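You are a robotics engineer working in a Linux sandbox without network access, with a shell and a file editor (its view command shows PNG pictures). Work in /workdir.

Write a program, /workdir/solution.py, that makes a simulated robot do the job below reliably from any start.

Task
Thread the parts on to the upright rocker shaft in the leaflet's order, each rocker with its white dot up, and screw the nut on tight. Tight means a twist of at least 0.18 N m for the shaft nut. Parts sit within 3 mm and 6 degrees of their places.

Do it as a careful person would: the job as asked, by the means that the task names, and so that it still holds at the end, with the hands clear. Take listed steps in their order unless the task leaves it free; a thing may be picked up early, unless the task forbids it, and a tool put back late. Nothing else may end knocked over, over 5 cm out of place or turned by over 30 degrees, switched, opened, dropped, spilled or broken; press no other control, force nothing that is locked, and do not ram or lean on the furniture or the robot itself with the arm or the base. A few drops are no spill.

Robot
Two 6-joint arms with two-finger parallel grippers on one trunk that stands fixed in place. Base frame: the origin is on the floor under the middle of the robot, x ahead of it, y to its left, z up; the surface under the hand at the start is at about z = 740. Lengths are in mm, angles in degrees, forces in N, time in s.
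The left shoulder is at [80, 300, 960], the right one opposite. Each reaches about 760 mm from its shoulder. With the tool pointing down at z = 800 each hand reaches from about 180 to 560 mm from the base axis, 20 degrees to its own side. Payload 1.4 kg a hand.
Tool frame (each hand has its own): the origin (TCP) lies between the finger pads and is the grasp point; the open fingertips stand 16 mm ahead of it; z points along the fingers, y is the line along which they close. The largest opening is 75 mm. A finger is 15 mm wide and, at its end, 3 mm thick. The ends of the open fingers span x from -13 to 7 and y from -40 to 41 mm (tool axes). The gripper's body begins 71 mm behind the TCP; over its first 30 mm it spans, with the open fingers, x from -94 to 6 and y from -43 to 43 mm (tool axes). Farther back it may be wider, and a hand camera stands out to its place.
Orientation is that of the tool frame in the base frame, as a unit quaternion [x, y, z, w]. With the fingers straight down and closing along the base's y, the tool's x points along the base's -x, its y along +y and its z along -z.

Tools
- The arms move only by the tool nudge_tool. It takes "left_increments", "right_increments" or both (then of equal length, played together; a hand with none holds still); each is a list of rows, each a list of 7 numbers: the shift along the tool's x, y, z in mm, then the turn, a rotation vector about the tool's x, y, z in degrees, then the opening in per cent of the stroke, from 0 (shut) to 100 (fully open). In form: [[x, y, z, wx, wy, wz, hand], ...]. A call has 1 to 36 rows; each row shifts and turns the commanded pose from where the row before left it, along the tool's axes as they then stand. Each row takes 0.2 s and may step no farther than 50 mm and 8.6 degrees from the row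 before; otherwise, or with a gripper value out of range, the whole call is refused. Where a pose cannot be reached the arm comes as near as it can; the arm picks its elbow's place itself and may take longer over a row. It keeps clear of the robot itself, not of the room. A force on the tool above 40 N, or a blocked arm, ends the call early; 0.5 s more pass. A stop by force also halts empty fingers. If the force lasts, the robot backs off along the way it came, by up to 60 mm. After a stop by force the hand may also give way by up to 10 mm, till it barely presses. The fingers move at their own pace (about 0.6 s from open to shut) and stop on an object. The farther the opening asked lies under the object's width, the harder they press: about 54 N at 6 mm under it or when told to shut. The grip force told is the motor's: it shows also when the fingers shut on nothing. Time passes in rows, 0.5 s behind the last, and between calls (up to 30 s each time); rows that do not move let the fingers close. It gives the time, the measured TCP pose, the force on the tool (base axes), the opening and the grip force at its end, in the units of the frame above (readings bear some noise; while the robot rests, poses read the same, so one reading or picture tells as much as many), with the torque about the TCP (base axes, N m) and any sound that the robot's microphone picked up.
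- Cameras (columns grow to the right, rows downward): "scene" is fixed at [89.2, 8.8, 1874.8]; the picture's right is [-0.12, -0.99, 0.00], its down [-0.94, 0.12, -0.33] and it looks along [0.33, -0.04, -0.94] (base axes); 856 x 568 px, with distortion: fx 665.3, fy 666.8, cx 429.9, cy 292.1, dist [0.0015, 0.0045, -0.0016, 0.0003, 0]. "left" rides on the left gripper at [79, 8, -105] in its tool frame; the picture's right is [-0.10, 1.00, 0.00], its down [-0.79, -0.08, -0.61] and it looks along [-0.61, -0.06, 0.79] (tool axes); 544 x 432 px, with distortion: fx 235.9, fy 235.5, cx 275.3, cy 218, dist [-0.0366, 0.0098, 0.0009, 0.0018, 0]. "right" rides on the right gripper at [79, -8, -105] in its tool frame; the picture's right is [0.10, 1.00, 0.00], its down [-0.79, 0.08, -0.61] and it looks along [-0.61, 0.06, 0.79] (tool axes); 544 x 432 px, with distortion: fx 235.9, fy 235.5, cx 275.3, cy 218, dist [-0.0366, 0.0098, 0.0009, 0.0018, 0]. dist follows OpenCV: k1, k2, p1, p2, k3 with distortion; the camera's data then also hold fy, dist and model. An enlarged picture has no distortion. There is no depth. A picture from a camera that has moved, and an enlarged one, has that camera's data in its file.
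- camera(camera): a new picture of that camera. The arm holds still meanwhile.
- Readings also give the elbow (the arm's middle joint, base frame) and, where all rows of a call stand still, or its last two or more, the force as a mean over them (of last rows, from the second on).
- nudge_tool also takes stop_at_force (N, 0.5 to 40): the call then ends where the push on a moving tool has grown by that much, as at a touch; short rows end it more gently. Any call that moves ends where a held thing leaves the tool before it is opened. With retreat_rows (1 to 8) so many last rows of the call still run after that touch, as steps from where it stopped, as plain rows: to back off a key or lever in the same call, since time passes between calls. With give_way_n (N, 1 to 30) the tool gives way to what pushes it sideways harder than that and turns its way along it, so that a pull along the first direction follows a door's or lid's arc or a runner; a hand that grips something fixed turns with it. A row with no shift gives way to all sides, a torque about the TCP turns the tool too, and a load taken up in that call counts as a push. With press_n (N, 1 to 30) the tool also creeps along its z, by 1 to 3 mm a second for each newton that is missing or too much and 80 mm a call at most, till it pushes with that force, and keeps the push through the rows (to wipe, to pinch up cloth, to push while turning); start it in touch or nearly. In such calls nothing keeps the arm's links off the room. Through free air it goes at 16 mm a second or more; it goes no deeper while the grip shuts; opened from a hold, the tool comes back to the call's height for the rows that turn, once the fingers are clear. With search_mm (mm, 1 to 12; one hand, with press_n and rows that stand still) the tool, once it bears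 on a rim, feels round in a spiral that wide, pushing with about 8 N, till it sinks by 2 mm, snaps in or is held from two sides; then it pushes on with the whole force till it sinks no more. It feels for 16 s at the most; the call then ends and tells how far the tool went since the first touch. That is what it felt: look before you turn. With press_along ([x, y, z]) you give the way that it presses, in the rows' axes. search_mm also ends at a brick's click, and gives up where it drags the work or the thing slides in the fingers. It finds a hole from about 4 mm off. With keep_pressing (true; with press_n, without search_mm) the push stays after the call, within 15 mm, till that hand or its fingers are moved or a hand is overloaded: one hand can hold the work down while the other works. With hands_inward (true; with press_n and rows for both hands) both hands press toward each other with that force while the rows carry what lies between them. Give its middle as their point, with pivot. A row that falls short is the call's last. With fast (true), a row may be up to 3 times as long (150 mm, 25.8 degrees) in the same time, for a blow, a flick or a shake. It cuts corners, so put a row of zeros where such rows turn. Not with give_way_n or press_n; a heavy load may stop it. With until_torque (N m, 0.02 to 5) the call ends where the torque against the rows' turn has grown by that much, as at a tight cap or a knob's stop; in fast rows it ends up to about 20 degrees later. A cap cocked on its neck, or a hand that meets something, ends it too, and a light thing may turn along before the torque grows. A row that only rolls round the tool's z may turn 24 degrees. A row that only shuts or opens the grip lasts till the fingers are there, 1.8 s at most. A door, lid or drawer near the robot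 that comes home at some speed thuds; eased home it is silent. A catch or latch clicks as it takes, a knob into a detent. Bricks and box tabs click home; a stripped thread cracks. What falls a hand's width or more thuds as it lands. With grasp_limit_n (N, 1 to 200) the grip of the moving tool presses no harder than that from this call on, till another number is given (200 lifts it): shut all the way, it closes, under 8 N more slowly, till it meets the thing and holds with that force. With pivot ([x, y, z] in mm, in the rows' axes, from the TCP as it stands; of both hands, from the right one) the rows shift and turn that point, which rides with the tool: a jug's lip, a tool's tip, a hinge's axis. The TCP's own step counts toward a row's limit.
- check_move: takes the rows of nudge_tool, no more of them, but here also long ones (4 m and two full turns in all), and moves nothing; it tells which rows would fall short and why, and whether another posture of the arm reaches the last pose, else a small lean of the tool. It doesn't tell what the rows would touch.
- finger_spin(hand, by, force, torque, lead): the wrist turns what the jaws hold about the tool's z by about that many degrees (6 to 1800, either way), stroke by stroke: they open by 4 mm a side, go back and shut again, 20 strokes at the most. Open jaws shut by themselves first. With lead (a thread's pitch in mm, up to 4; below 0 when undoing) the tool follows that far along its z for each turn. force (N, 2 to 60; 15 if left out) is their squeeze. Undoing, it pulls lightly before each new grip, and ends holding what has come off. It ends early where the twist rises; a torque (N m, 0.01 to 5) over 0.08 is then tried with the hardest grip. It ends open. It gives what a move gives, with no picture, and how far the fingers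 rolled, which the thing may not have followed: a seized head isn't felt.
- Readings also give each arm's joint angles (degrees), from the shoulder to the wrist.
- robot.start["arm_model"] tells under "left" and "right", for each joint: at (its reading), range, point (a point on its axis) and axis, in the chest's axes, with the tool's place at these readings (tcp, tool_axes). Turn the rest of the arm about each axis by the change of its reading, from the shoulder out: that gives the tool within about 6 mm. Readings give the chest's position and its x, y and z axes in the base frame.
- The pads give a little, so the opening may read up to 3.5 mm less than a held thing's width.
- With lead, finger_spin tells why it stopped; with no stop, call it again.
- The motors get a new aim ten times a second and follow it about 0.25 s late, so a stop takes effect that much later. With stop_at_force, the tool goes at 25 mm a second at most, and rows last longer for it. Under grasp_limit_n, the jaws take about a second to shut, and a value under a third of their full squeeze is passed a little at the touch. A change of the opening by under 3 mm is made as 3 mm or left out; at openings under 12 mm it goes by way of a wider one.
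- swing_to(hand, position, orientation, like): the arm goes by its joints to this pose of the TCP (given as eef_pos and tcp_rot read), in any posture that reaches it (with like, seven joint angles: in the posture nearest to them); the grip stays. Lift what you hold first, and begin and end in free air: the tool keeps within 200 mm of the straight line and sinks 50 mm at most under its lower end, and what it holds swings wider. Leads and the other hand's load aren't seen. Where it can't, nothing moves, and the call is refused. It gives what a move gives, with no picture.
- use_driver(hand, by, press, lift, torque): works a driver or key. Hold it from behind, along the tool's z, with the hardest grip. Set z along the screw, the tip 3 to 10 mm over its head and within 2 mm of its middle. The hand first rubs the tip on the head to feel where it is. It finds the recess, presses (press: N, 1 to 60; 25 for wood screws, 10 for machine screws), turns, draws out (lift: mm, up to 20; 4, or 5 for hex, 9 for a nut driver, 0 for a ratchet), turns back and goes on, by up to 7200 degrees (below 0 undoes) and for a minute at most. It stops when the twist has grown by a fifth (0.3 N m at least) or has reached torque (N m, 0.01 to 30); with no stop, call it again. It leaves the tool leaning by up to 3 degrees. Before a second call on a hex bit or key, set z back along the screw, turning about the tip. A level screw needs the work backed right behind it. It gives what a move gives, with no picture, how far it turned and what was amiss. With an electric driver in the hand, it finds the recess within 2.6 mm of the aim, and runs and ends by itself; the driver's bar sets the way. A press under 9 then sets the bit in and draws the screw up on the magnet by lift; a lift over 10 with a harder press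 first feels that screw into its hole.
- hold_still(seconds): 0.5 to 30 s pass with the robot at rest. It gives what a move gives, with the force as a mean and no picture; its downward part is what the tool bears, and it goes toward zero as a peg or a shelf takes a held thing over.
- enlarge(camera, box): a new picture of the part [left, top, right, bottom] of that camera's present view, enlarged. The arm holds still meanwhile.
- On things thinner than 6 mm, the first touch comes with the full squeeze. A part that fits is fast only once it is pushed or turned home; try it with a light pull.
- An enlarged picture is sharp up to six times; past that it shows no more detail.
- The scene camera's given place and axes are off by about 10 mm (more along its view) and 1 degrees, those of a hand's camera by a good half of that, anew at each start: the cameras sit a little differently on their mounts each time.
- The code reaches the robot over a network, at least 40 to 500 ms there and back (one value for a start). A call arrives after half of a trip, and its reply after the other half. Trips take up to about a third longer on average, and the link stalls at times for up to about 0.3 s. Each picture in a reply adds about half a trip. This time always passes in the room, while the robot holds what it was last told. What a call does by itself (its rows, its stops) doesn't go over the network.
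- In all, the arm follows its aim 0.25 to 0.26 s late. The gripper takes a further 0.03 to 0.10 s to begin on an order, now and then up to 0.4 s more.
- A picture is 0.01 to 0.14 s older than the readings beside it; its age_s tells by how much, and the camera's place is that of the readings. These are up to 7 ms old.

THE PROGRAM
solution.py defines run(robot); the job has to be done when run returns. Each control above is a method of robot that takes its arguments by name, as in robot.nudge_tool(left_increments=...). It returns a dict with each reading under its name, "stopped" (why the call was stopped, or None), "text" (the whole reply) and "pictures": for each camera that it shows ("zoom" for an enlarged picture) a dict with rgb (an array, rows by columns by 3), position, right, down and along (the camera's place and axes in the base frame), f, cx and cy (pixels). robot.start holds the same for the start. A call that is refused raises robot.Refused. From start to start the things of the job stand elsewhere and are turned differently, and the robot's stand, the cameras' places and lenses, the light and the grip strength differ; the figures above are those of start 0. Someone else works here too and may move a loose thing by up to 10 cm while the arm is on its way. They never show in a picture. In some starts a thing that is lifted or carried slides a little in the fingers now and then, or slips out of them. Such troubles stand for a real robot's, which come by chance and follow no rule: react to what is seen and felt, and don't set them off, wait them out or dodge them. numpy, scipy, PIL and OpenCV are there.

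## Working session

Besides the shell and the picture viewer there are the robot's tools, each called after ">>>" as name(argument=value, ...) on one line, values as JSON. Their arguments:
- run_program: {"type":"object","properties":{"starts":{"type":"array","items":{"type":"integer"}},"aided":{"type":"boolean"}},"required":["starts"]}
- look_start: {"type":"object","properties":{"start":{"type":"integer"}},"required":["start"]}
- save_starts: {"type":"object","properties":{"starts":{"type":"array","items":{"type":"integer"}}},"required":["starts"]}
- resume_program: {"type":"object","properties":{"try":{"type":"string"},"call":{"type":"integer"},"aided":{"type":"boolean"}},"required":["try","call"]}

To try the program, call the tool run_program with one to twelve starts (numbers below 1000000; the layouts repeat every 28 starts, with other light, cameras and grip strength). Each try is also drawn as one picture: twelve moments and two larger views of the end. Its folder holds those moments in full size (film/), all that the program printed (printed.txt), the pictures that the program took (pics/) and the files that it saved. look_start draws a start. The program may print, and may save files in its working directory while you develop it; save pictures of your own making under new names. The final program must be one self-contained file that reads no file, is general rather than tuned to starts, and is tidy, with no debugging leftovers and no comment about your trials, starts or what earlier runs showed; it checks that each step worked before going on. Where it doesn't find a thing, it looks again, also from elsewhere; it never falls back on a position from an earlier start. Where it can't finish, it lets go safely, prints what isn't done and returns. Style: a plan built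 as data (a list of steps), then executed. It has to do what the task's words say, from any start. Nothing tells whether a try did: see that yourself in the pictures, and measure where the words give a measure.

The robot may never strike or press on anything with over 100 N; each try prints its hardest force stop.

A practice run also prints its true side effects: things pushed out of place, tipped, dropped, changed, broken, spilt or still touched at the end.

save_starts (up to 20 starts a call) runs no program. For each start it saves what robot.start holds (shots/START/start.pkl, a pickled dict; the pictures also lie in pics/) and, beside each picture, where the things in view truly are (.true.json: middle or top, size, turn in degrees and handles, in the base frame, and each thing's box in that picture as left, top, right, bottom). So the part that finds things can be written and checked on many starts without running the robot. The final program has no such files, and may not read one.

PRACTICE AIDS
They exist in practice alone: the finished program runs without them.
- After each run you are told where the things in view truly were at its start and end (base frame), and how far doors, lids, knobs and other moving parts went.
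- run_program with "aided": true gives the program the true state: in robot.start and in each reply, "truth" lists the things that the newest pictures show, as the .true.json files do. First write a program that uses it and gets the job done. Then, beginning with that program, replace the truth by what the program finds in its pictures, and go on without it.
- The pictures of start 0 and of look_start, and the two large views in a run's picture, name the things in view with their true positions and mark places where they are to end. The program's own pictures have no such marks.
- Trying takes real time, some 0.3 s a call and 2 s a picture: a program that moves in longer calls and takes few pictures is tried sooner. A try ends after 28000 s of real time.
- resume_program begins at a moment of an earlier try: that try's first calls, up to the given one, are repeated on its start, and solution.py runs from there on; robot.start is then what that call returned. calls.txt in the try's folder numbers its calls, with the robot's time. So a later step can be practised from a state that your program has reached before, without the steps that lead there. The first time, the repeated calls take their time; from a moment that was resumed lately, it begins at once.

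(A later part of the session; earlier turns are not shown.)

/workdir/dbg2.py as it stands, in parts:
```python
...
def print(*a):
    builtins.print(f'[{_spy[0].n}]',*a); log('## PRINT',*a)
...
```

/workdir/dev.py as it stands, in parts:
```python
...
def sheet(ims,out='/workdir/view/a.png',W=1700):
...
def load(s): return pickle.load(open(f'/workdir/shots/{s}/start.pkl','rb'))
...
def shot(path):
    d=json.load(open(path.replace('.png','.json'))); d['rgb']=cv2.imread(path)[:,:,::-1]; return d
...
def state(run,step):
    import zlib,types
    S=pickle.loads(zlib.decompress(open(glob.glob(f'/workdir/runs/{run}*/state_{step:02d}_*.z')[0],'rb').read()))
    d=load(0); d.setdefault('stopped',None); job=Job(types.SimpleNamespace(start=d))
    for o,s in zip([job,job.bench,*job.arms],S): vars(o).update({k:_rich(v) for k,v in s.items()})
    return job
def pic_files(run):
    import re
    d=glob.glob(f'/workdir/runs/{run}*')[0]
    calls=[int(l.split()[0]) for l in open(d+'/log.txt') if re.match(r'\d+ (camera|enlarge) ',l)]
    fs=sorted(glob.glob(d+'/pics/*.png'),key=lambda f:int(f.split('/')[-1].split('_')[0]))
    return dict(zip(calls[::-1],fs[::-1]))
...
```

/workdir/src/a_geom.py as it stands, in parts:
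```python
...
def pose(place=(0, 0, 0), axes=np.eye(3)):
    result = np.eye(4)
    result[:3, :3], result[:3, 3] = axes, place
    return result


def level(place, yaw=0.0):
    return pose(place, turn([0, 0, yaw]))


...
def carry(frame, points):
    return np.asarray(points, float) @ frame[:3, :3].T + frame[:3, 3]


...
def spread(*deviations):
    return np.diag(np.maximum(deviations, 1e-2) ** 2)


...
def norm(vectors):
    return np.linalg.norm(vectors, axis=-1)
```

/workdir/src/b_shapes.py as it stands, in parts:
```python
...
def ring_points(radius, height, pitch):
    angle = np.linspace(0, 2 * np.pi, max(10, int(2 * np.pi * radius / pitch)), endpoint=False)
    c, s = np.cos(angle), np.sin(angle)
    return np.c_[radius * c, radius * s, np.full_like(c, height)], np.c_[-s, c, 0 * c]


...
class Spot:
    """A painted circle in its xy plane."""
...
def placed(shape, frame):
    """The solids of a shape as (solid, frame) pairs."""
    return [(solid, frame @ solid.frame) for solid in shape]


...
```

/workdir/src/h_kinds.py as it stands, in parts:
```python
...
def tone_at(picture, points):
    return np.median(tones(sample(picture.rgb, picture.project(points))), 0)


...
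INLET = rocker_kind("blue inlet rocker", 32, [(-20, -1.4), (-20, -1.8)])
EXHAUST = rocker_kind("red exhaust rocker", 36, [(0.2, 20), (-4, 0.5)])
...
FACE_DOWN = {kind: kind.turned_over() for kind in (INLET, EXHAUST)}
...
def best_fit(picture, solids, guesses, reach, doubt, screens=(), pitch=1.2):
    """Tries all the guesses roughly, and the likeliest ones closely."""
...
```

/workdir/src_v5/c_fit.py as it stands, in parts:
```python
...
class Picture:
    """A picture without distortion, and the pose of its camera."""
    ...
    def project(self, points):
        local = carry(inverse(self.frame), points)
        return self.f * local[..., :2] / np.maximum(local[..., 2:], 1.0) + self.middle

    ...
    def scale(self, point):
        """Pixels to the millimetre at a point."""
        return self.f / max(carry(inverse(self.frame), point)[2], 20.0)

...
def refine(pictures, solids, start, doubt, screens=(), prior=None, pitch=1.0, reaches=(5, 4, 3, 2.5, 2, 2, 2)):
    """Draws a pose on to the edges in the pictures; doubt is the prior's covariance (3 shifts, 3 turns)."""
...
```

```bash
cd /workdir && cat > t75.py <<'E'
from dev import *
import re
from multiprocessing import Pool
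def samples(d):
    run=d[5:]; out=[]
    try: F=pic_files(run); b=state(run,int(sorted(glob.glob(d+'/state_*'))[-1].split('_')[-2])).bench
    except Exception as e: return out
    n=0; cam='scene'
    for l in open(d+'/log.txt'):
        m=re.match(r"(\d+) enlarge \{'camera': '(\w+)'",l)
        if m: n=int(m[1]); cam=m[2]
        m=re.match(r"## lump .*\('(blue|red)[^']*', array\(\[\s*(\S+),\s*(\S+)\]\), (-?\d+)",l)
        if m and cam=='scene' and n in F:
            p=Picture(shot(F[n])); p.frame=b.correction@p.frame; kind=INLET if m[1]=='blue' else EXHAUST; f=level([float(m[2]),float(m[3]),740],float(m[4]))
            q=[]
            for k in (kind,FACE_DOWN[kind]):
                fit=best_fit(p,k.solids,[f],4,spread(20,20,0,0,0,20)); q.append(fit.quality)
                if k is kind: up=fit
            paint=tone_at(p,carry(up.frame,kind.paint)); dot=tone_at(p,carry(up.frame,kind.dot+ring_points(1.5,0,1)[0]))
            near=tone_at(p,carry(up.frame,kind.dot+np.array([(s*5.2,t*2,0) for s in(1,-1) for t in(-1,0,1)])))
            sp=refine([p],placed([Spot(3.6,pose(kind.dot))],np.eye(4)),up.frame,spread(.3,.3,0,0,0,0)+1e-6*np.eye(6),pitch=.5,reaches=(2,2)).quality
            uv=p.project(carry(up.frame,[0,0,10])).astype(int); r=int(45*p.scale(up.frame[:3,3])); im=cv2.resize(np.pad(p.rgb,((r,r),(r,r),(0,0)))[uv[1]:uv[1]+2*r,uv[0]:uv[0]+2*r,::-1],(200,200))
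            out.append((run,n,m[1],run=='041_start205' and m[1]=='blue',q,dot-paint,dot-near,sp,im))
    return out
if __name__=='__main__':
    R=sum(Pool(8).map(samples,sorted(glob.glob('runs/03[1-7]*'))+['runs/041_start205']),[]); pickle.dump(R,open('dots.pkl','wb'))
E
nproc; time python3 t75.py; cat > t76.py <<'E'
from dev import *
R=pickle.load(open('dots.pkl','rb'))
for down in (False,True):
  for col in ('blue','red'):
    S=[r for r in R if r[3]==down and r[2]==col]
    if not S: continue
    pc=lambda v:np.percentile(v,[0,2,10,50,90,100])
    print(col,'down' if down else 'up',len(S)); print(' dq',pc([r[4][0]-r[4][1] for r in S]),'\n |c|',pc([norm(r[5]) for r in S]),'b',pc([r[5][2] for r in S]),'\n |near|',pc([norm(r[6]) for r in S]),'b',pc([r[6][2] for r in S]),'\n spot',pc([r[7] for r in S]))
U=sorted([r for r in R if not r[3]],key=lambda r:r[7]); D=[r for r in R if r[3]]
sheet([r[8] for r in U[:16]+D[-8:]],W=1600)
for r in U[:8]+D[-2:]: print(r[:3],np.round(r[4],2),r[5],r[6],round(r[7],2))
E
python3 t76.py
```

```text
2
blue up 147
 dq [0.11 0.13 0.15 0.2  0.23 0.29] 
 |c| [2.44 2.58 2.97 4.77 6.35 7.49] b [0.66 0.72 0.84 1.23 1.54 1.66] 
 |near| [1.98 2.22 2.67 4.49 5.87 7.06] b [0.65 0.74 0.88 1.3  1.59 1.76] 
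 spot [0.18 0.18 0.2  0.27 0.59 1.  ]
red up 153
 dq [0.14 0.16 0.19 0.23 0.27 0.3 ] 
 |c| [ 4.37  5.01  5.65  7.84 10.73 11.93] b [0.61 0.75 0.9  1.27 1.71 1.98] 
 |near| [ 4.02  4.62  5.23  7.51 10.23 11.49] b [0.64 0.76 0.92 1.31 1.72 1.98] 
 spot [1. 1. 1. 1. 1. 1.]
blue down 17
 dq [-0.2  -0.18 -0.15 -0.12 -0.08 -0.01] 
 |c| [0.11 0.12 0.13 0.17 0.2  0.65] b [0.03 0.04 0.08 0.11 0.13 0.15] 
 |near| [0.15 0.15 0.15 0.21 0.25 0.28] b [0.03 0.04 0.04 0.05 0.06 0.08] 
 spot [0.01 0.01 0.01 0.03 0.04 0.04]
('031_start65', 7, 'blue') [0.76 0.59] [2.93 2.93 1.19] [2.57 2.77 1.24] 0.18
('031_start71', 57, 'blue') [0.78 0.62] [1.46 1.92 0.7 ] [1.19 1.7  0.71] 0.18
('031_start65', 63, 'blue') [0.73 0.48] [1.74 2.12 0.84] [1.6  2.14 0.93] 0.18
('031_start65', 326, 'blue') [0.77 0.57] [3.28 2.99 1.26] [3.03 2.95 1.34] 0.18
('036_start109', 66, 'blue') [0.73 0.55] [1.78 2.28 0.89] [1.7  2.24 0.94] 0.18
('036_start109', 206, 'blue') [0.74 0.61] [3.41 3.31 1.31] [2.53 2.93 1.28] 0.19
('031_start65', 11, 'blue') [0.72 0.54] [2.56 2.68 1.23] [2.7  2.7  1.23] 0.2
('037_start197', 424, 'blue') [0.69 0.55] [2.44 2.67 1.04] [1.69 2.34 1.05] 0.2
('041_start205', 736, 'blue') [0.57 0.77] [-0.16  0.07  0.09] [-0.17 -0.05  0.04] 0.01
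('041_start205', 753, 'blue') [0.64 0.76] [-0.64 -0.13  0.03] [-0.24 -0.04  0.03] 0.03
real	0m29.814s
user	0m55.754s
sys	0m2.535s
```

View /workdir/view/a.png

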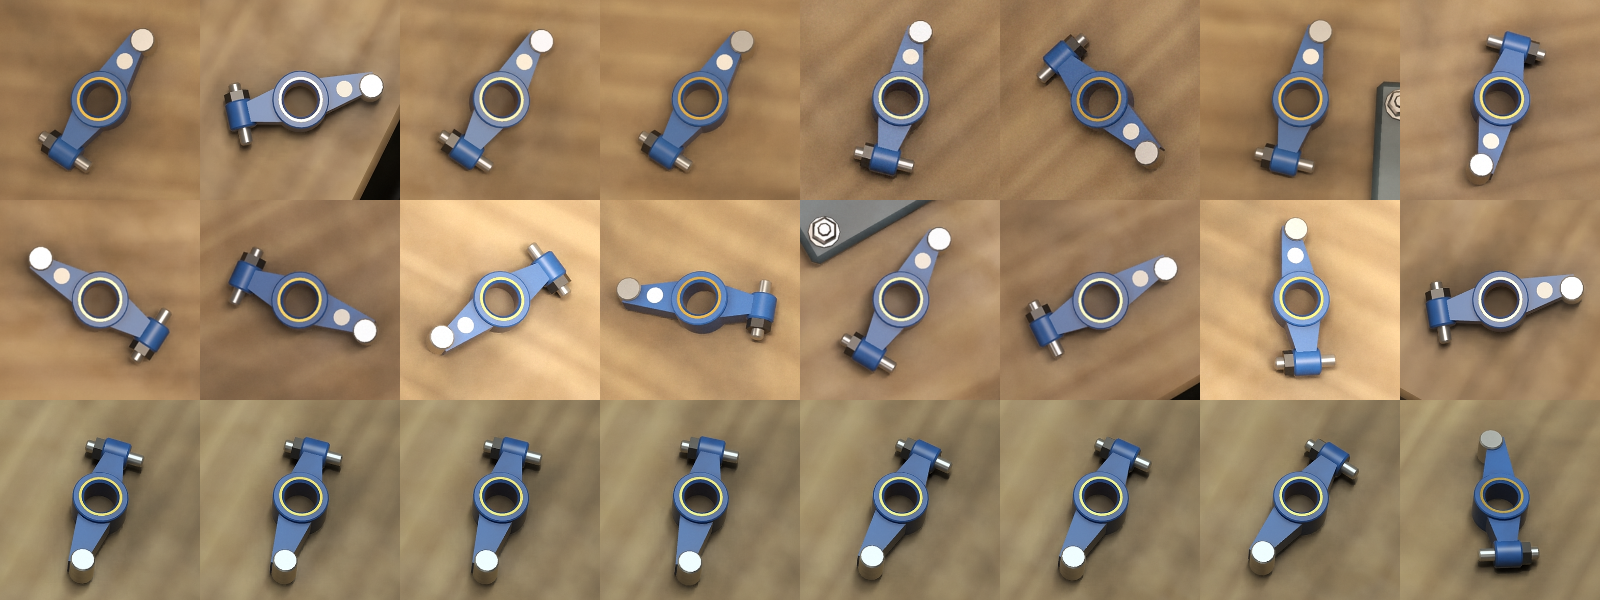

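```bash
cd /workdir && ls && wc -l src/* && cat build.sh resume.sh exp_flip.py && cat src/h_kinds.py
```

```text
C2.pkl
W.pkl
__pycache__
base0.py
body.pkl
build.sh
dbg.py
dbg2.py
dev.py
dots.pkl
ed.py
exp.py
exp_flip.py
exp_jam.py
exp_nut.py
exp_nut2.py
exp_one.py
exp_thread.py
fr.pkl
id1.pkl
id2.pkl
kin0.py
kin_12.pkl
kin_14.pkl
kin_2.pkl
kinres.pkl
lg.sh
lib0.py
meas.py
meas2.py
mk.py
mont.py
o1.txt
o2.txt
o24.txt
p1.py
p2.py
p3.py
pics
r_new.pkl
r_old.pkl
resume.sh
routes.pkl
runs
shots
solution.py
src
src_v1
src_v2
src_v3
src_v4
src_v5
st1.py
st2.py
start0
t1.py
t10.py
t11.py
t12.py
t13.py
t14.py
t15.py
t16.py
t17.py
t18.py
t19.py
t2.py
t20.py
t21.py
t22.py
t23.py
t24.py
t25.py
t26.py
t27.py
t3.py
t30.py
t31.py
t4.py
t40.py
t41.py
t42.py
t43.py
t44.py
t45.py
t46.py
t5.py
t50.py
t51.py
t52.py
t53.py
t6.py
t60.py
t61.py
t62.py
t63.py
t64.py
t65.py
t66.py
t67.py
t7.py
t70.py
t71.py
t72.py
t73.py
t74.py
t75.py
t76.py
t8.py
t9.py
tune.py
view
wr.sh
   87 src/a_geom.py
  160 src/b_shapes.py
  180 src/c_fit.py
   67 src/d_reach.py
  136 src/e_room.py
  280 src/f_arm.py
   93 src/g_chart.py
  107 src/h_kinds.py
  157 src/i_bench.py
  216 src/j_plan.py
  495 src/k_job.py
 1978 total
#!/bin/bash
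cd /workdir; if [ "$1" = exp ]; then cat src/[a-y]_*.py dbg.py exp.py > solution.py; elif [ "$1" = dbg ]; then cat src/[a-y]_*.py dbg.py dbg2.py > solution.py; else cat src/[a-y]_*.py > solution.py; fi; python3 -m py_compile solution.py
#!/bin/bash
# resume.sh RUN STEP [expfile] : debug build that goes on from that step
cd /workdir; ./build.sh dbg; f=$(ls runs/$1*/state_$(printf %02d $2)_*.z | head -1); n=$(echo $f | sed 's/.*_\([0-9]*\)\.z/\1/')
echo "RESUME=($2,$n,'$(base64 -w0 $f)')" >> solution.py; [ -n "$3" ] && cat $3 >> solution.py; echo "resume $(dirname $f | xargs basename) call $n"

def experiment(job):
    b=job.bench; b.parts=[]; b.strangers=[]
    for n in range(8):
        b.survey(); P=[p for p in b.parts if p.kind.name.startswith('blue')]
        if not P: break
        if P[0].kind.face_up:
            log('## IS UP'); P[0].kind=copy.copy(P[0].kind); P[0].kind.face_up=False
        c=choose(b,job.arms,P,[])
        if not job.attempt(c.how,getattr(job,c.how),c): job.recover()
_pk=Job.park
def pk(self,arm):
    _pk(self,arm); self.bench.overview(); log('## NOW',[t for t in near_truth(self.bench.plate[:3,3],500) if t[0]=='inl' and t[3]<770])
Job.park=pk


# ---------------------------------------------------------------- the parts

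class Kind:
    """A kind of part.

    height and width are its hub's, and the fingers take it at grip_height. They come from one of its sides (headings
    from its own x; none for a round part). balls cover what juts out. Its paint, at the points named, differs from
    wood in redness and yellowness by amounts within tint. A fit counts from the quality least.
    """

    def __init__(self, name, shape, height, width, grip_height, least, paint, tint, sides=(), balls=(), dot=None):
        self.name, self.height, self.width, self.grip_height = name, height, width, grip_height
        self.solids, self.least, self.sides, self.dot = placed(shape, np.eye(4)), least, sides, dot
        self.paint, self.tint, self.face_up = np.array(paint, float), np.array(tint, float), True
        self.balls = np.array([(0, 0, height / 2, width / 2 + 1), *balls], float)
        lows, highs = self.balls[:, :2] - self.balls[:, 3:], self.balls[:, :2] + self.balls[:, 3:]
        self.corners = box((*lows.min(0), 0), (*highs.max(0), height)).corners

    def turned_over(self):
        other = copy.copy(self)
        other.solids = [(solid, pose(self.height * UP, turn([180, 0, 0])) @ frame) for solid, frame in self.solids]
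        other.face_up = False
        return other

    def balls_at(self, frame):
        return np.c_[carry(frame, self.balls[:, :3]), self.balls[:, 3]]

    def looks_right(self, picture, fit):
        """Whether the paint and the dot agree with a fit. Where glare hides a metal's tint, a closer fit has to do."""
        wood = tone_at(picture, fit.frame[:3, 3] * [1, 1, 0] + TABLE * UP + ring_points(48, 0, 5)[0])
        paint = tone_at(picture, carry(fit.frame, self.paint))
        tint = (paint - wood)[:2]
        tinted = ((tint > self.tint[:, 0]) & (tint < self.tint[:, 1])).all()
        if self.dot:
            contrast = tone_at(picture, carry(fit.frame, self.dot + ring_points(1.5, 0, 1)[0])) - paint
            return tinted and self.face_up == (contrast[2] > 0.02 and norm(contrast) > 0.5)
        return tinted or (paint[2] - wood[2] > 0.35 and fit.quality > self.least + 0.2)


def tone_at(picture, points):
    return np.median(tones(sample(picture.rgb, picture.project(points))), 0)


def rocker_kind(name, nose, tint):
    paint = [(-14, 3, 12), (-14, -3, 12), (-18, 0, 12), (-17, 3, 12), (-17, -3, 12)]
    balls = [(18, 0, 7, 9), (nose, 0, 7, 8), (-26, 6, 7, 8), (-26, -6, 7, 8)]
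    return Kind(name, rocker(nose), 14, 25, 9.5, 0.45, paint, tint, (0, 180), balls, (12 + nose * 0.22, 0.4, 12))


GREY = [(-3.4, 0.2), (-3.2, -0.7)]
INLET = rocker_kind("blue inlet rocker", 32, [(-20, -1.4), (-20, -1.8)])
EXHAUST = rocker_kind("red exhaust rocker", 36, [(0.2, 20), (-4, 0.5)])
PEDESTAL = Kind("pedestal", pedestal(), 18, 27.2, 13.5, 0.32, [(x, y, 18) for x in (-5, 0, 5) for y in (-17, -22)],
                GREY, (90, -90), [(x, -26, 9, 10) for x in (-17, 0, 17)])
SPRING = Kind("spring", spring(), 20, 21.3, 13.5, 0.40, ring_points(9, 19.5, 4)[0], [(-30, -1.8), (-1.4, 9)])
COLLAR = Kind("collar", collar(), 8, 25.8, 7.3, 0.68, ring_points(10.2, 8, 4)[0], GREY)
NUT = Kind("nut", nut(), 14, 28.6, 10.3, 0.42, ring_points(10, 14, 4)[0], [(-3, 3), (1.0, 20)])
FACE_DOWN = {kind: kind.turned_over() for kind in (INLET, EXHAUST)}
KINDS = [INLET, EXHAUST, PEDESTAL, SPRING, COLLAR, NUT, *FACE_DOWN.values()]
ORDER = [INLET, PEDESTAL, EXHAUST, SPRING] * 2 + [INLET, PEDESTAL, EXHAUST, COLLAR]     # as the leaflet has it


class Part:
    def __init__(self, kind, frame):
        self.kind, self.frame = kind, frame

    @property
    def balls(self):
        return self.kind.balls_at(self.frame)

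    @property
    def corners(self):
        return carry(self.frame, self.kind.corners)

    @property
    def solids(self):
        return [(solid, self.frame @ frame) for solid, frame in self.kind.solids]


def best_fit(picture, solids, guesses, reach, doubt, screens=(), pitch=1.2):
    """Tries all the guesses roughly, and the likeliest ones closely."""
    fits = []
    for _, rough in search(picture, solids, guesses, reach, screens, 1.0, 2 * pitch, keep=4):
        turned = [moved(rough, spin=UP * angle) for angle in (-4, -2, 0, 2, 4)]
        (_, start), = search(picture, solids, turned, 2.5, screens, 4.0, 1.3 * pitch)
        fits.append(refine([picture], solids, start, doubt, screens, pitch=pitch))
    return max(fits, key=lambda fit: fit.quality)


def identify(picture, place, screens=()):
    """The part that lies near a place on the bench, or None."""
    found = [(0.0, None)]
    for kind in KINDS:
        guesses = [level(place, yaw) for yaw in (range(0, 360, 10) if kind.sides else [0])]
        fit = best_fit(picture, kind.solids, guesses, 25, spread(20, 20, 0, 0, 0, 20), screens)
        if kind.looks_right(picture, fit):
            merit = (fit.quality - kind.least) * (3 if kind.sides else 1)
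            found.append((merit, Part(kind, on_table(fit.frame, picture))))
    return max(found, key=lambda pair: pair[0])[1]


def on_table(frame, picture):
    """The frame moved along the line of sight to the height of the bench, and made level."""
    sight = frame[:3, 3] - picture.frame[:3, 3]
    return level(frame[:3, 3] + sight * (TABLE - frame[2, 3]) / sight[2], yaw_of(frame))
```

```bash
cd /workdir && cat src/k_job.py
```

```text
# ---------------------------------------------------------------- the job

PLATE_VIEWS = [(0, 170, 170, 10), (-40, 150, 230, 25), (40, 150, 230, 25), (0, 110, 245, 35)]
FULL, LIGHT, GUIDING = 200, 6, 15     # grips, N
LOOKOUTS = [(230, 5, 50, 0, 13, 0), (230, -40, 50, 0, 13, 0), (360, -35, 70, 0, 26, 0)]     # polar, of the left hand
PITCH = 1.5
SNUG, TIGHT, FIRM = 0.15, 0.25, 0.40      # N m, as read: the joints add a little
WRINGS = [(120, SNUG, 9 * 360), (96, FIRM, 96), (24, TIGHT, 96)]     # degrees a stroke, its stop, degrees in all


def steps_between(start, end, pitch):
    return np.linspace(start, end, int(np.max(np.abs(np.subtract(end, start)) / pitch)) + 2)[1:]


class Job:
    def __init__(self, robot):
        self.robot, self.bench = robot, Bench(robot)
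        self.arms = [Arm(robot, name) for name in SIDES]
        self.tried = []     # the holds that have been tried for the part that is due
        self.origin = None     # where the part in the hand lay on the bench
        self.evictions, self.regrips, self.twist = 0, 0, 0.0

    # -- getting ready

    def clear_view(self):
        for arm in self.arms:
            start = to_polar(arm.side, arm.pose)
            arm.glide([[*start[:2], 50, 0, 35, 0], [230, start[1], 50, 0, 20, 0], self.parking(arm)])

    @staticmethod
    def parking(arm):
        return np.array([230, 80 * arm.side, 50, 0, 20, 0])

    def is_parked(self, arm):
        return norm(arm.miss(from_polar(arm.side, self.parking(arm))[0])[:3]) < 50

    def park(self, arm):
        if not self.is_parked(arm):
            arm.travel(from_polar(arm.side, self.parking(arm))[0], self.bench.room())

    def look_around(self, notice):
        """Holds each hand's camera high over the bench, for what the scene camera does not show."""
        for arm in self.arms:
            arm.open_to(75)
            lookouts = np.multiply(LOOKOUTS, [1, arm.side, 1, 1, 1, 1])
            for lookout in lookouts:
                arm.glide([lookout])
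                notice(arm)
            arm.glide([lookouts[1], self.parking(arm)])

    def find_shaft(self):
        bench = self.bench
        if not bench.find_plate([Chart(bench.overview())]):
            charts = []
            self.look_around(lambda arm: charts.append(Chart(arm.overview())))
            if not bench.find_plate(charts):
                raise Trouble("the plate with the shaft is not to be seen")
        bench.survey()

    def calibrate_arms(self):
        for arm in self.arms:
            self.calibrate(arm)
            self.park(arm)

    def calibrate(self, arm):
        """Looks at the plate and its shaft from several sides to learn how far the arm's readings are off."""
        plate, room = self.bench.plate, self.bench.room()
        corners = carry(plate, np.vstack([SLAB, ROD]))
        sightings = 0
        for slant, distance, height, lean in PLATE_VIEWS:
            heading = to_polar(arm.side, plate)[1] + slant
            places = [plate[:3, 3] + turn(UP * heading) @ [-distance - more, 0, height] for more in range(0, 200, 20)]
            views = hand_pose(places, heading, lean)
            views = views[ease(arm, views[:, None], room, 75) > 6]
            if len(views) and arm.route(views[0], room, 22) is not None:
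                arm.travel(views[0], room)
                if sightings < 2:
                    arm.calibrate_camera()
                exact = spread(*np.zeros(6))
                sightings += arm.find(arm.view(corners, exact), FIXTURE, plate, exact, 0.45, (), 60) is not None
        if not sightings:
            raise Trouble(f"the {arm.name} hand's camera does not find the plate")

    def make_room(self):
        """Gets parts that lie hard by the shaft into the open before the stack stands in the way."""
        while self.evictions < 6:
            self.evictions += 1
            self.bench.survey()
            choice = eviction(self.bench, self.arms)
            if choice is None:
                break
            getattr(self, choice.how)(choice)

    # -- on the bench

    def come_down(self, choice, height, opening):
        """Brings the fingertips on to the axis of a loose part, looking at it twice on the way."""
        part, (arm, slant, lean, _) = choice.part, choice.hold
        kind, room = part.kind, self.bench.room_without(part)
        arm.open_to(WIDE, grasp_limit_n=FULL)
        arm.travel(hand_on(part.frame, height + HOVER, slant, lean), self.bench.room())
        self.bench.parts.remove(part)
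        for above, doubt in ((16, spread(6, 6, 0.5, 0.3, 0.3, 3)), (0, spread(1, 1, 0.5, 0.3, 0.3, 1))):
            frame = arm.find(arm.view(part.corners, doubt), kind.solids, part.frame, doubt, 0.42)
            if frame is None:
                raise Trouble(f"the {kind.name} is not where it lay")
            part.frame = level(frame[:3, 3], yaw_of(frame if kind.sides else part.frame))
            if bench_ease([choice.hold], part.frame, height, opening, room)[0] < -4:
                raise Trouble(f"the {kind.name} lies otherwise than it did")
            if arm.opening > opening + 5:
                arm.open_to(opening)
            arm.move([hand_on(part.frame, height + above, slant, lean)], 10.0)
        arm.settle(hand_on(part.frame, height, slant, lean), (2.0, 2.0, 1.5))

    def pick(self, choice):
        arm = choice.hold.arm
        self.come_down(choice, choice.part.kind.grip_height, WIDE)
        self.take_hold(arm, choice.part, FULL)
        self.origin = choice.part.frame
        arm.move([moved(arm.pose, HOVER * UP)], 12.0)
        self.check_load(arm)

    @staticmethod
    def take_hold(arm, part, force):
        kind, held = part.kind, inverse(arm.pose) @ part.frame
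        held[1, 3] = -held[1, 2] * kind.grip_height
        arm.open_to(0, grasp_limit_n=force)
        if not kind.width - 5 < arm.opening < kind.width + 3:
            raise Trouble(f"the fingers have not got the {kind.name} by its hub")
        arm.load = Part(kind, held)

    @staticmethod
    def check_load(arm):
        if arm.opening < arm.load.kind.width - 8:
            raise Trouble(f"the {arm.load.kind.name} has left the fingers")

    def see_load(self, arm, also=(), screens=()):
        """Measures how the part sits in the hand; gives the picture, which takes in some more points."""
        self.check_load(arm)
        kind, heading = arm.load.kind, yaw_of(arm.pose) + 180
        picture = arm.picture(np.vstack([carry(arm.pose, arm.load.corners), *also]), 10)
        expected = arm.load_pose
        expected = moved(expected, -arm.pose[:3, 1] * carry(arm.load.frame, kind.grip_height * UP)[1])
        screens = arm.hand_solids() + list(screens)
        for slip in (1, 3):
            doubt = turned_spread(heading, 2 * slip, 0.3, 2 * slip, 1, 5 * slip, 5 * slip)
            fit = locate(picture, kind.solids, expected, doubt, screens, 40 * slip)
            if fit.quality > 0.5:
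                break
        if fit.quality < 0.3:
            raise Trouble(f"the {kind.name} is not to be made out in the hand")
        arm.load.frame = inverse(arm.pose) @ fit.frame
        return picture

    @staticmethod
    def bearing_at(arm, frame):
        """The pose of the hand that has its load in this pose."""
        return frame @ inverse(arm.load.frame)

    def lay_down(self, arm, place):
        arm.travel(self.bearing_at(arm, moved(place, HOVER * UP)), self.bench.room())
        self.see_load(arm)
        arm.move([self.bearing_at(arm, moved(place, 6 * UP))], 12.0)
        arm.move([self.bearing_at(arm, moved(place, -1 * UP))], 3.0, free=False)
        self.let_go(arm, WIDE)
        arm.move([moved(arm.pose, HOVER * UP)], 12.0)

    def let_go(self, arm, opening):
        arm.load = self.origin = None
        arm.open_to(opening)

    def lay(self, choice):
        self.pick(choice)
        self.lay_down(choice.hold.arm, choice.goal)
        self.park(choice.hold.arm)

    def slide(self, choice):
        part, (arm, slant, lean, _) = choice.part, choice.hold
        self.come_down(choice, part.kind.height + 1, 0)
        end = level([*choice.goal[:2, 3], part.frame[2, 3]], yaw_of(part.frame))
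        arm.move([hand_on(frame, part.kind.height + 1, slant, lean) for frame in
                  (pose(place, end[:3, :3]) for place in steps_between(part.frame[:3, 3], end[:3, 3], 8))], 10.0)
        arm.move([moved(arm.pose, HOVER * UP)], 10.0)
        self.park(arm)

    def flip(self, choice):
        """Turns a rocker over: the hand tips it on to its tail, and it rolls on over that between slack fingers."""
        arm, way = choice.hold.arm, rolling_way(choice.part.frame)
        self.pick(choice)
        arm.move([moved(way[0], 25 * UP), way[0]], 10.0)
        self.origin = None
        arm.open_to(0, grasp_limit_n=LIGHT)
        arm.move(way[1:], 4.0, free=False)
        self.let_go(arm, WIDE)
        arm.move([moved(arm.pose, HOVER * UP)], 10.0)
        self.park(arm)

    def seek(self, kind):
        """The loose parts of this kind, or else those that lie face down."""
        bench = self.bench
        bench.survey()
        if not bench.loose(kind):
            bench.strangers = []
            bench.survey()
        if not bench.loose(kind):
            bench.strangers = []
            self.look_around(lambda arm: bench.note_lumps(bench.chart(arm.overview()), arm.picture))
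        if not bench.loose(kind):
            raise Trouble(f"no {kind.name} is to be seen")
        return bench.loose(kind)

    def fetch(self, kind):
        """Gets a part of this kind into a hand, in a hold that can take it to its seat."""
        for _ in range(6):
            choice = choose(self.bench, self.arms, self.seek(kind), self.tried)
            self.tried.append(choice.hold)
            if choice.how == "take":
                self.pick(choice)
                return choice.hold, choice.goal
            getattr(self, choice.how)(choice)
            self.tried.pop()
        raise Trouble(f"no good hold on a {kind.name} was found")

    # -- on the shaft

    def see_shaft(self, arm, height):
        """Measures the load and, about this height, the shaft; gives the place of the shaft's foot as it seems."""
        bench = self.bench
        centre = bench.on_shaft(height)
        below = [moved(centre, rise * UP)[:3, 3] for rise in (-45, 0)]
        picture = self.see_load(arm, below, placed(shaft(), bench.plate))
        solids = placed(shaft(bench.seat), bench.plate)
        if height < bench.seat + 40:
            solids += bench.stack[-1].solids if bench.stack else placed(plate(), bench.plate)
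        solids = [(solid, inverse(centre) @ frame) for solid, frame in solids]
        screens = arm.hand_solids() + Part(arm.load.kind, arm.load_pose).solids
        frame = arm.find(picture, solids, centre, spread(*np.zeros(6)), 0.2, screens, 8)
        if frame is None:
            raise Trouble("the shaft is not to be made out")
        return frame[:3, 3] - height * UP

    def aim_at_tip(self, arm, heading):
        """Brings the load just over the tip; gives its pose there, taken down to the shaft's foot."""
        for height in (10, 4):
            foot = level(self.see_shaft(arm, TIP), self.yaw_for(arm, heading))
            target = self.bearing_at(arm, moved(foot, (TIP + height) * UP))
            if arm.freedom(target[None])[0] < -4:
                raise Trouble(f"the {arm.load.kind.name} has turned in the fingers")
            arm.move([target], 6.0)
        arm.settle(target, (1.5, 1.5, 6))
        return foot

    def mount(self, arm, heading, height, slack):
        """Sets the load on the shaft at a height under the tip, and aims anew whenever it catches."""
        over_tip = level(self.bench.on_shaft(OVER_TIP)[:3, 3], self.yaw_for(arm, heading))
        arm.travel(self.bearing_at(arm, over_tip), self.bench.room())
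        for _ in range(4):
            foot = self.aim_at_tip(arm, heading)
            if self.sink(arm, foot, height, 2.5, slack):
                return foot
            arm.move([self.bearing_at(arm, moved(foot, OVER_TIP * UP))], 6.0)
        raise Trouble(f"the {arm.load.kind.name} does not go on to the shaft")

    @staticmethod
    def yaw_for(arm, heading):
        """The yaw that the load has when it is level and the hand has this heading."""
        return heading + 90 - np.degrees(np.arctan2(arm.load.frame[1, 1], arm.load.frame[1, 0]))

    def sink(self, arm, foot, height, step, slack):
        """Takes the load down the shaft to a height; tells whether it has got there."""
        target = self.bearing_at(arm, moved(foot, height * UP))
        start = arm.pose[2, 3] - target[2, 3]
        arm.move([moved(target, rise * UP) for rise in steps_between(start, 0, step)], step + 3, free=False)
        if arm.miss(target)[2] < -slack:
            arm.move([moved(target, 0.8 * max(arm.miss(target)[2], -10) * UP)], step + 3, free=False)
        self.check_load(arm)
        return arm.miss(target)[2] >= -slack

    def jiggle(self, arm, foot):
        """Works the load round in a small circle, under a light push, so that it finds the middle of the shaft."""
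        under = self.bearing_at(arm, moved(foot, (arm.load_pose[2, 3] - TABLE - 8) * UP))
        arm.move([under] + [moved(under, aside) for aside in ring_points(6, 0, 3)[0]] + [under], 8.0, free=False)

    def lower(self, arm, foot, height, step, slack):
        """Sinks the load to a height; where it jams, it is jiggled, or eased up and centred on the shaft anew."""
        for _ in range(3):
            if self.sink(arm, foot, height, step, slack):
                return
            self.jiggle(arm, foot)
            if self.sink(arm, foot, height, step, slack):
                return
            arm.move([moved(arm.pose, 4 * UP)], 4.0, free=False)
            foot = level(self.see_shaft(arm, arm.load_pose[2, 3] - TABLE), yaw_of(foot))
        raise Trouble(f"the {arm.load.kind.name} does not go down the shaft")

    def lean_back(self, arm, frame, lean):
        """Lets the load, which the shaft keeps level, turn between the fingers while the hand leans further."""
        start = self.bearing_at(arm, frame)
        centre = frame[:3, 3] + arm.load.kind.grip_height * UP
        angles = steps_between(0, to_polar(arm.side, start)[4] - lean, 3.0)
        poses = [swung(start, centre, start[:3, 1] * angle) for angle in angles]
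        arm.open_to(0, grasp_limit_n=LIGHT)
        arm.move(poses, 7.0, free=False)
        arm.load.frame = inverse(poses[-1]) @ frame
        arm.open_to(0, grasp_limit_n=GUIDING)

    def swing(self, arm, frame, angle):
        arm.move([self.bearing_at(arm, moved(frame, spin=UP * part)) for part in steps_between(0, angle, 5.0)],
                 12.0, free=False)

    def leave_seat(self, arm):
        self.let_go(arm, arm.load.kind.width + 14)
        arm.move([backed_off(arm.pose)], 10.0)
        self.park(arm)

    def thread(self, kind):
        bench = self.bench
        (arm, _, lean, _), course = self.fetch(kind)
        foot = self.mount(arm, course.first, TIP - 9, 5.0)
        middle = max(LEAN_HEIGHT, bench.seat + 3)
        for height in sorted({max(SHOULDER - 14, middle), middle}, reverse=True):
            self.lower(arm, foot, height, 4.0, 6.0)
        if course.lean != lean:
            self.lean_back(arm, moved(foot, middle * UP), course.lean)
        if kind.sides:
            self.swing(arm, moved(foot, middle * UP), wrap(bench.seat_yaw - yaw_of(foot)))
            foot = level(foot[:3, 3], bench.seat_yaw)
            for above, step in ((16, 10.0), (5, 4.0)):
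                self.lower(arm, foot, min(middle, bench.seat + course.drop + above), step, 8.0)
                foot = level(self.see_shaft(arm, bench.seat), bench.seat_yaw)
        self.lower(arm, foot, bench.seat + course.drop + 0.5, 4.0, 6.0)
        self.leave_seat(arm)

    def is_threaded(self, kind):
        self.bench.newest, self.regrips = self.bench.find_on_shaft(kind), 0
        if self.bench.newest:
            self.tried = []
        return self.bench.newest is not None

    def see_on_shaft(self, arm, part):
        """The pose of a part on the shaft, as it seems to an empty hand."""
        doubt = spread(0.3, 0.3, 1.5, 1, 1, 1)
        screens = placed(shaft(), self.bench.plate)
        frame = arm.find(arm.view(part.corners, doubt), part.kind.solids, part.frame, doubt, 0.35, screens)
        if frame is None:
            raise Trouble(f"the {part.kind.name} is not to be made out on the shaft")
        return level(frame[:3, 3], yaw_of(part.frame))

    def amiss(self):
        """Whether the newest part is too far from its place; a little more passes once it has been put right."""
        bench, part, slack = self.bench, self.bench.newest, 0.5 * self.regrips
        askew = abs(wrap(yaw_of(part.frame) - bench.seat_yaw)) if part.kind.sides else 0
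        return askew > min(2.5, 5.5 - bench.lead) + slack or part.frame[2, 3] - TABLE - bench.seat > 3.5 + slack

    def put_right(self, kind):
        """Takes the newest part by its hub once more, if need be, to turn it to its place and push it home."""
        if not self.amiss():
            return
        bench, part = self.bench, self.bench.newest
        self.regrips += 1
        bench.survey()
        (arm, slant, lean, _), angle = best_regrip(bench, self.arms, part)
        arm.open_to(kind.width + 18, grasp_limit_n=FULL)
        arm.travel(backed_off(hand_on(part.frame, kind.grip_height, slant, lean)), bench.room())
        frame = self.see_on_shaft(arm, part)
        grip = hand_on(frame, kind.grip_height, slant, lean)
        arm.move([grip], 8.0)
        arm.settle(grip)
        self.take_hold(arm, Part(kind, frame), GUIDING)
        self.swing(arm, moved(frame, 2 * UP), angle)
        foot = moved(frame, (TABLE - part.frame[2, 3]) * UP, angle * UP)
        self.lower(arm, foot, bench.seat, 4.0, 6.0)
        self.leave_seat(arm)

    def is_in_place(self, kind):
        bench = self.bench
        if self.regrips:
            bench.newest = bench.find_on_shaft(kind) or bench.newest
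        if self.amiss():
            return False
        bench.stack.append(Part(kind, level(bench.on_shaft(bench.seat)[:3, 3], yaw_of(bench.newest.frame))))
        bench.newest = None
        return True

    # -- the nut

    def start_nut(self, kind):
        """Sets the nut on the tip and turns it into the thread."""
        (arm, *_), course = self.fetch(kind)
        foot = self.mount(arm, course.first, THREAD_START, 4.0)
        self.swing(arm, moved(foot, (THREAD_START - 1.5) * UP), -FIRST_TURN)
        self.leave_seat(arm)

    def tighten(self, kind):
        """Runs the nut down stroke by stroke until it is snug, and then turns it on until the twist is there.

        The last strokes are few and brisk, since the stack creeps round for as long as the nut drags on it.
        """
        bench, nut = self.bench, self.bench.newest
        arm, lean, first, span = best_strokes(bench, self.arms)

        def around(angles, press=0.0):
            return grip_pose(nut.frame[:3, 3] + (kind.grip_height - press) * UP, first - angles, lean)

        arm.open_to(WIDE, grasp_limit_n=FULL)
        arm.travel(backed_off(around(0)), bench.room())
        nut.frame = self.see_on_shaft(arm, nut)
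        arm.move([around(0)], 8.0)
        strokes = [(min(angle, span), stop) for angle, stop, most in WRINGS for _ in range(int(most / min(angle, span)))]
        for number, (angle, stop) in enumerate(strokes):
            if self.twist >= min(stop, TIGHT):
                continue
            if number % 4 == 0:
                nut.frame = self.see_on_shaft(arm, nut)
            arm.settle(around(0))
            self.take_hold(arm, nut, FULL)
            self.twist = max(self.twist, arm.wring(around(steps_between(0, angle, 8.0), 1.0), stop))
            self.let_go(arm, WIDE)
            angle = wrap(first + 180 - yaw_of(arm.pose))
            nut.frame[2, 3] = max(nut.frame[2, 3] - PITCH * angle / 360, TABLE + bench.seat - 2)
            arm.move(around(steps_between(angle, 0, 8.0)), 17.0)
        arm.move([backed_off(arm.pose)], 10.0)
        self.park(arm)

    def is_tight(self, kind):
        bench = self.bench
        bench.newest = bench.find_on_shaft(kind) or bench.newest
        return self.twist >= TIGHT and bench.newest.frame[2, 3] < TABLE + bench.seat + 3

    # -- when a step fails

    def withdraw(self, arm):
        """Lets go of what a hand holds, back where it lay unless it is well down the shaft, and parks the hand."""
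        bench = self.bench
        held = arm.load is not None and arm.opening > arm.load.kind.width - 8
        at_shaft = arm.pose[2, 3] > TABLE + SEAT and bench.away(arm.pose) < 30
        height = arm.load_pose[2, 3] - TABLE if held else 0
        if held and self.origin is not None and (not at_shaft or height > max(bench.seat + 11, SHOULDER - 20)):
            arm.move([moved(arm.pose, (max(OVER_TIP - height, 5) if at_shaft else 20) * UP)], 6.0)
            self.lay_down(arm, self.origin)
        else:
            self.let_go(arm, max(WIDE, arm.opening + 10) if arm.opening > 6 else 0)
            if at_shaft:
                arm.move([backed_off(arm.pose)], 10.0)
            elif arm.pose[2, 3] < TABLE + HOVER:
                arm.move([moved(arm.pose, HOVER * UP)], 10.0)
        self.park(arm)

    def recover(self):
        for arm in self.arms if self.bench.top is not None else ():
            for _ in range(3):
                if self.is_parked(arm) or self.attempt("withdraw", self.withdraw, arm):
                    break

    def attempt(self, name, act, *things):
        """Tells whether an act went through, and says why not."""
        try:
            act(*things)
            return True
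        except (Trouble, self.robot.Refused) as trouble:
            print(f"{name}: {trouble}")
            return False


Step = namedtuple("Step", "name act check things", defaults=(None, ()))
PLAN = [Step("clear the scene camera's view", Job.clear_view),
        Step("find the shaft", Job.find_shaft),
        Step("calibrate the arms", Job.calibrate_arms),
        Step("make room round the shaft", Job.make_room),
        *(step for kind in ORDER for step in (
            Step(f"thread on a {kind.name}", Job.thread, Job.is_threaded, [kind]),
            Step(f"set the {kind.name} in its place", Job.put_right, Job.is_in_place, [kind]))),
        Step("start the nut on its thread", Job.start_nut, Job.is_threaded, [NUT]),
        Step("screw the nut on tight", Job.tighten, Job.is_tight, [NUT])]
TRIES = 8


def carry_out(job, step):
    for _ in range(TRIES):
        went_through = job.attempt(step.name, step.act, job, *step.things)
        if not went_through:
            job.recover()
        if step.check(job, *step.things) if step.check else went_through:
            return True
    return False


def run(robot):
    job = Job(robot)
    for number, step in enumerate(PLAN):
        if not carry_out(job, step):
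            print("Not done:", ", ".join(step.name for step in PLAN[number:]))
            return
```

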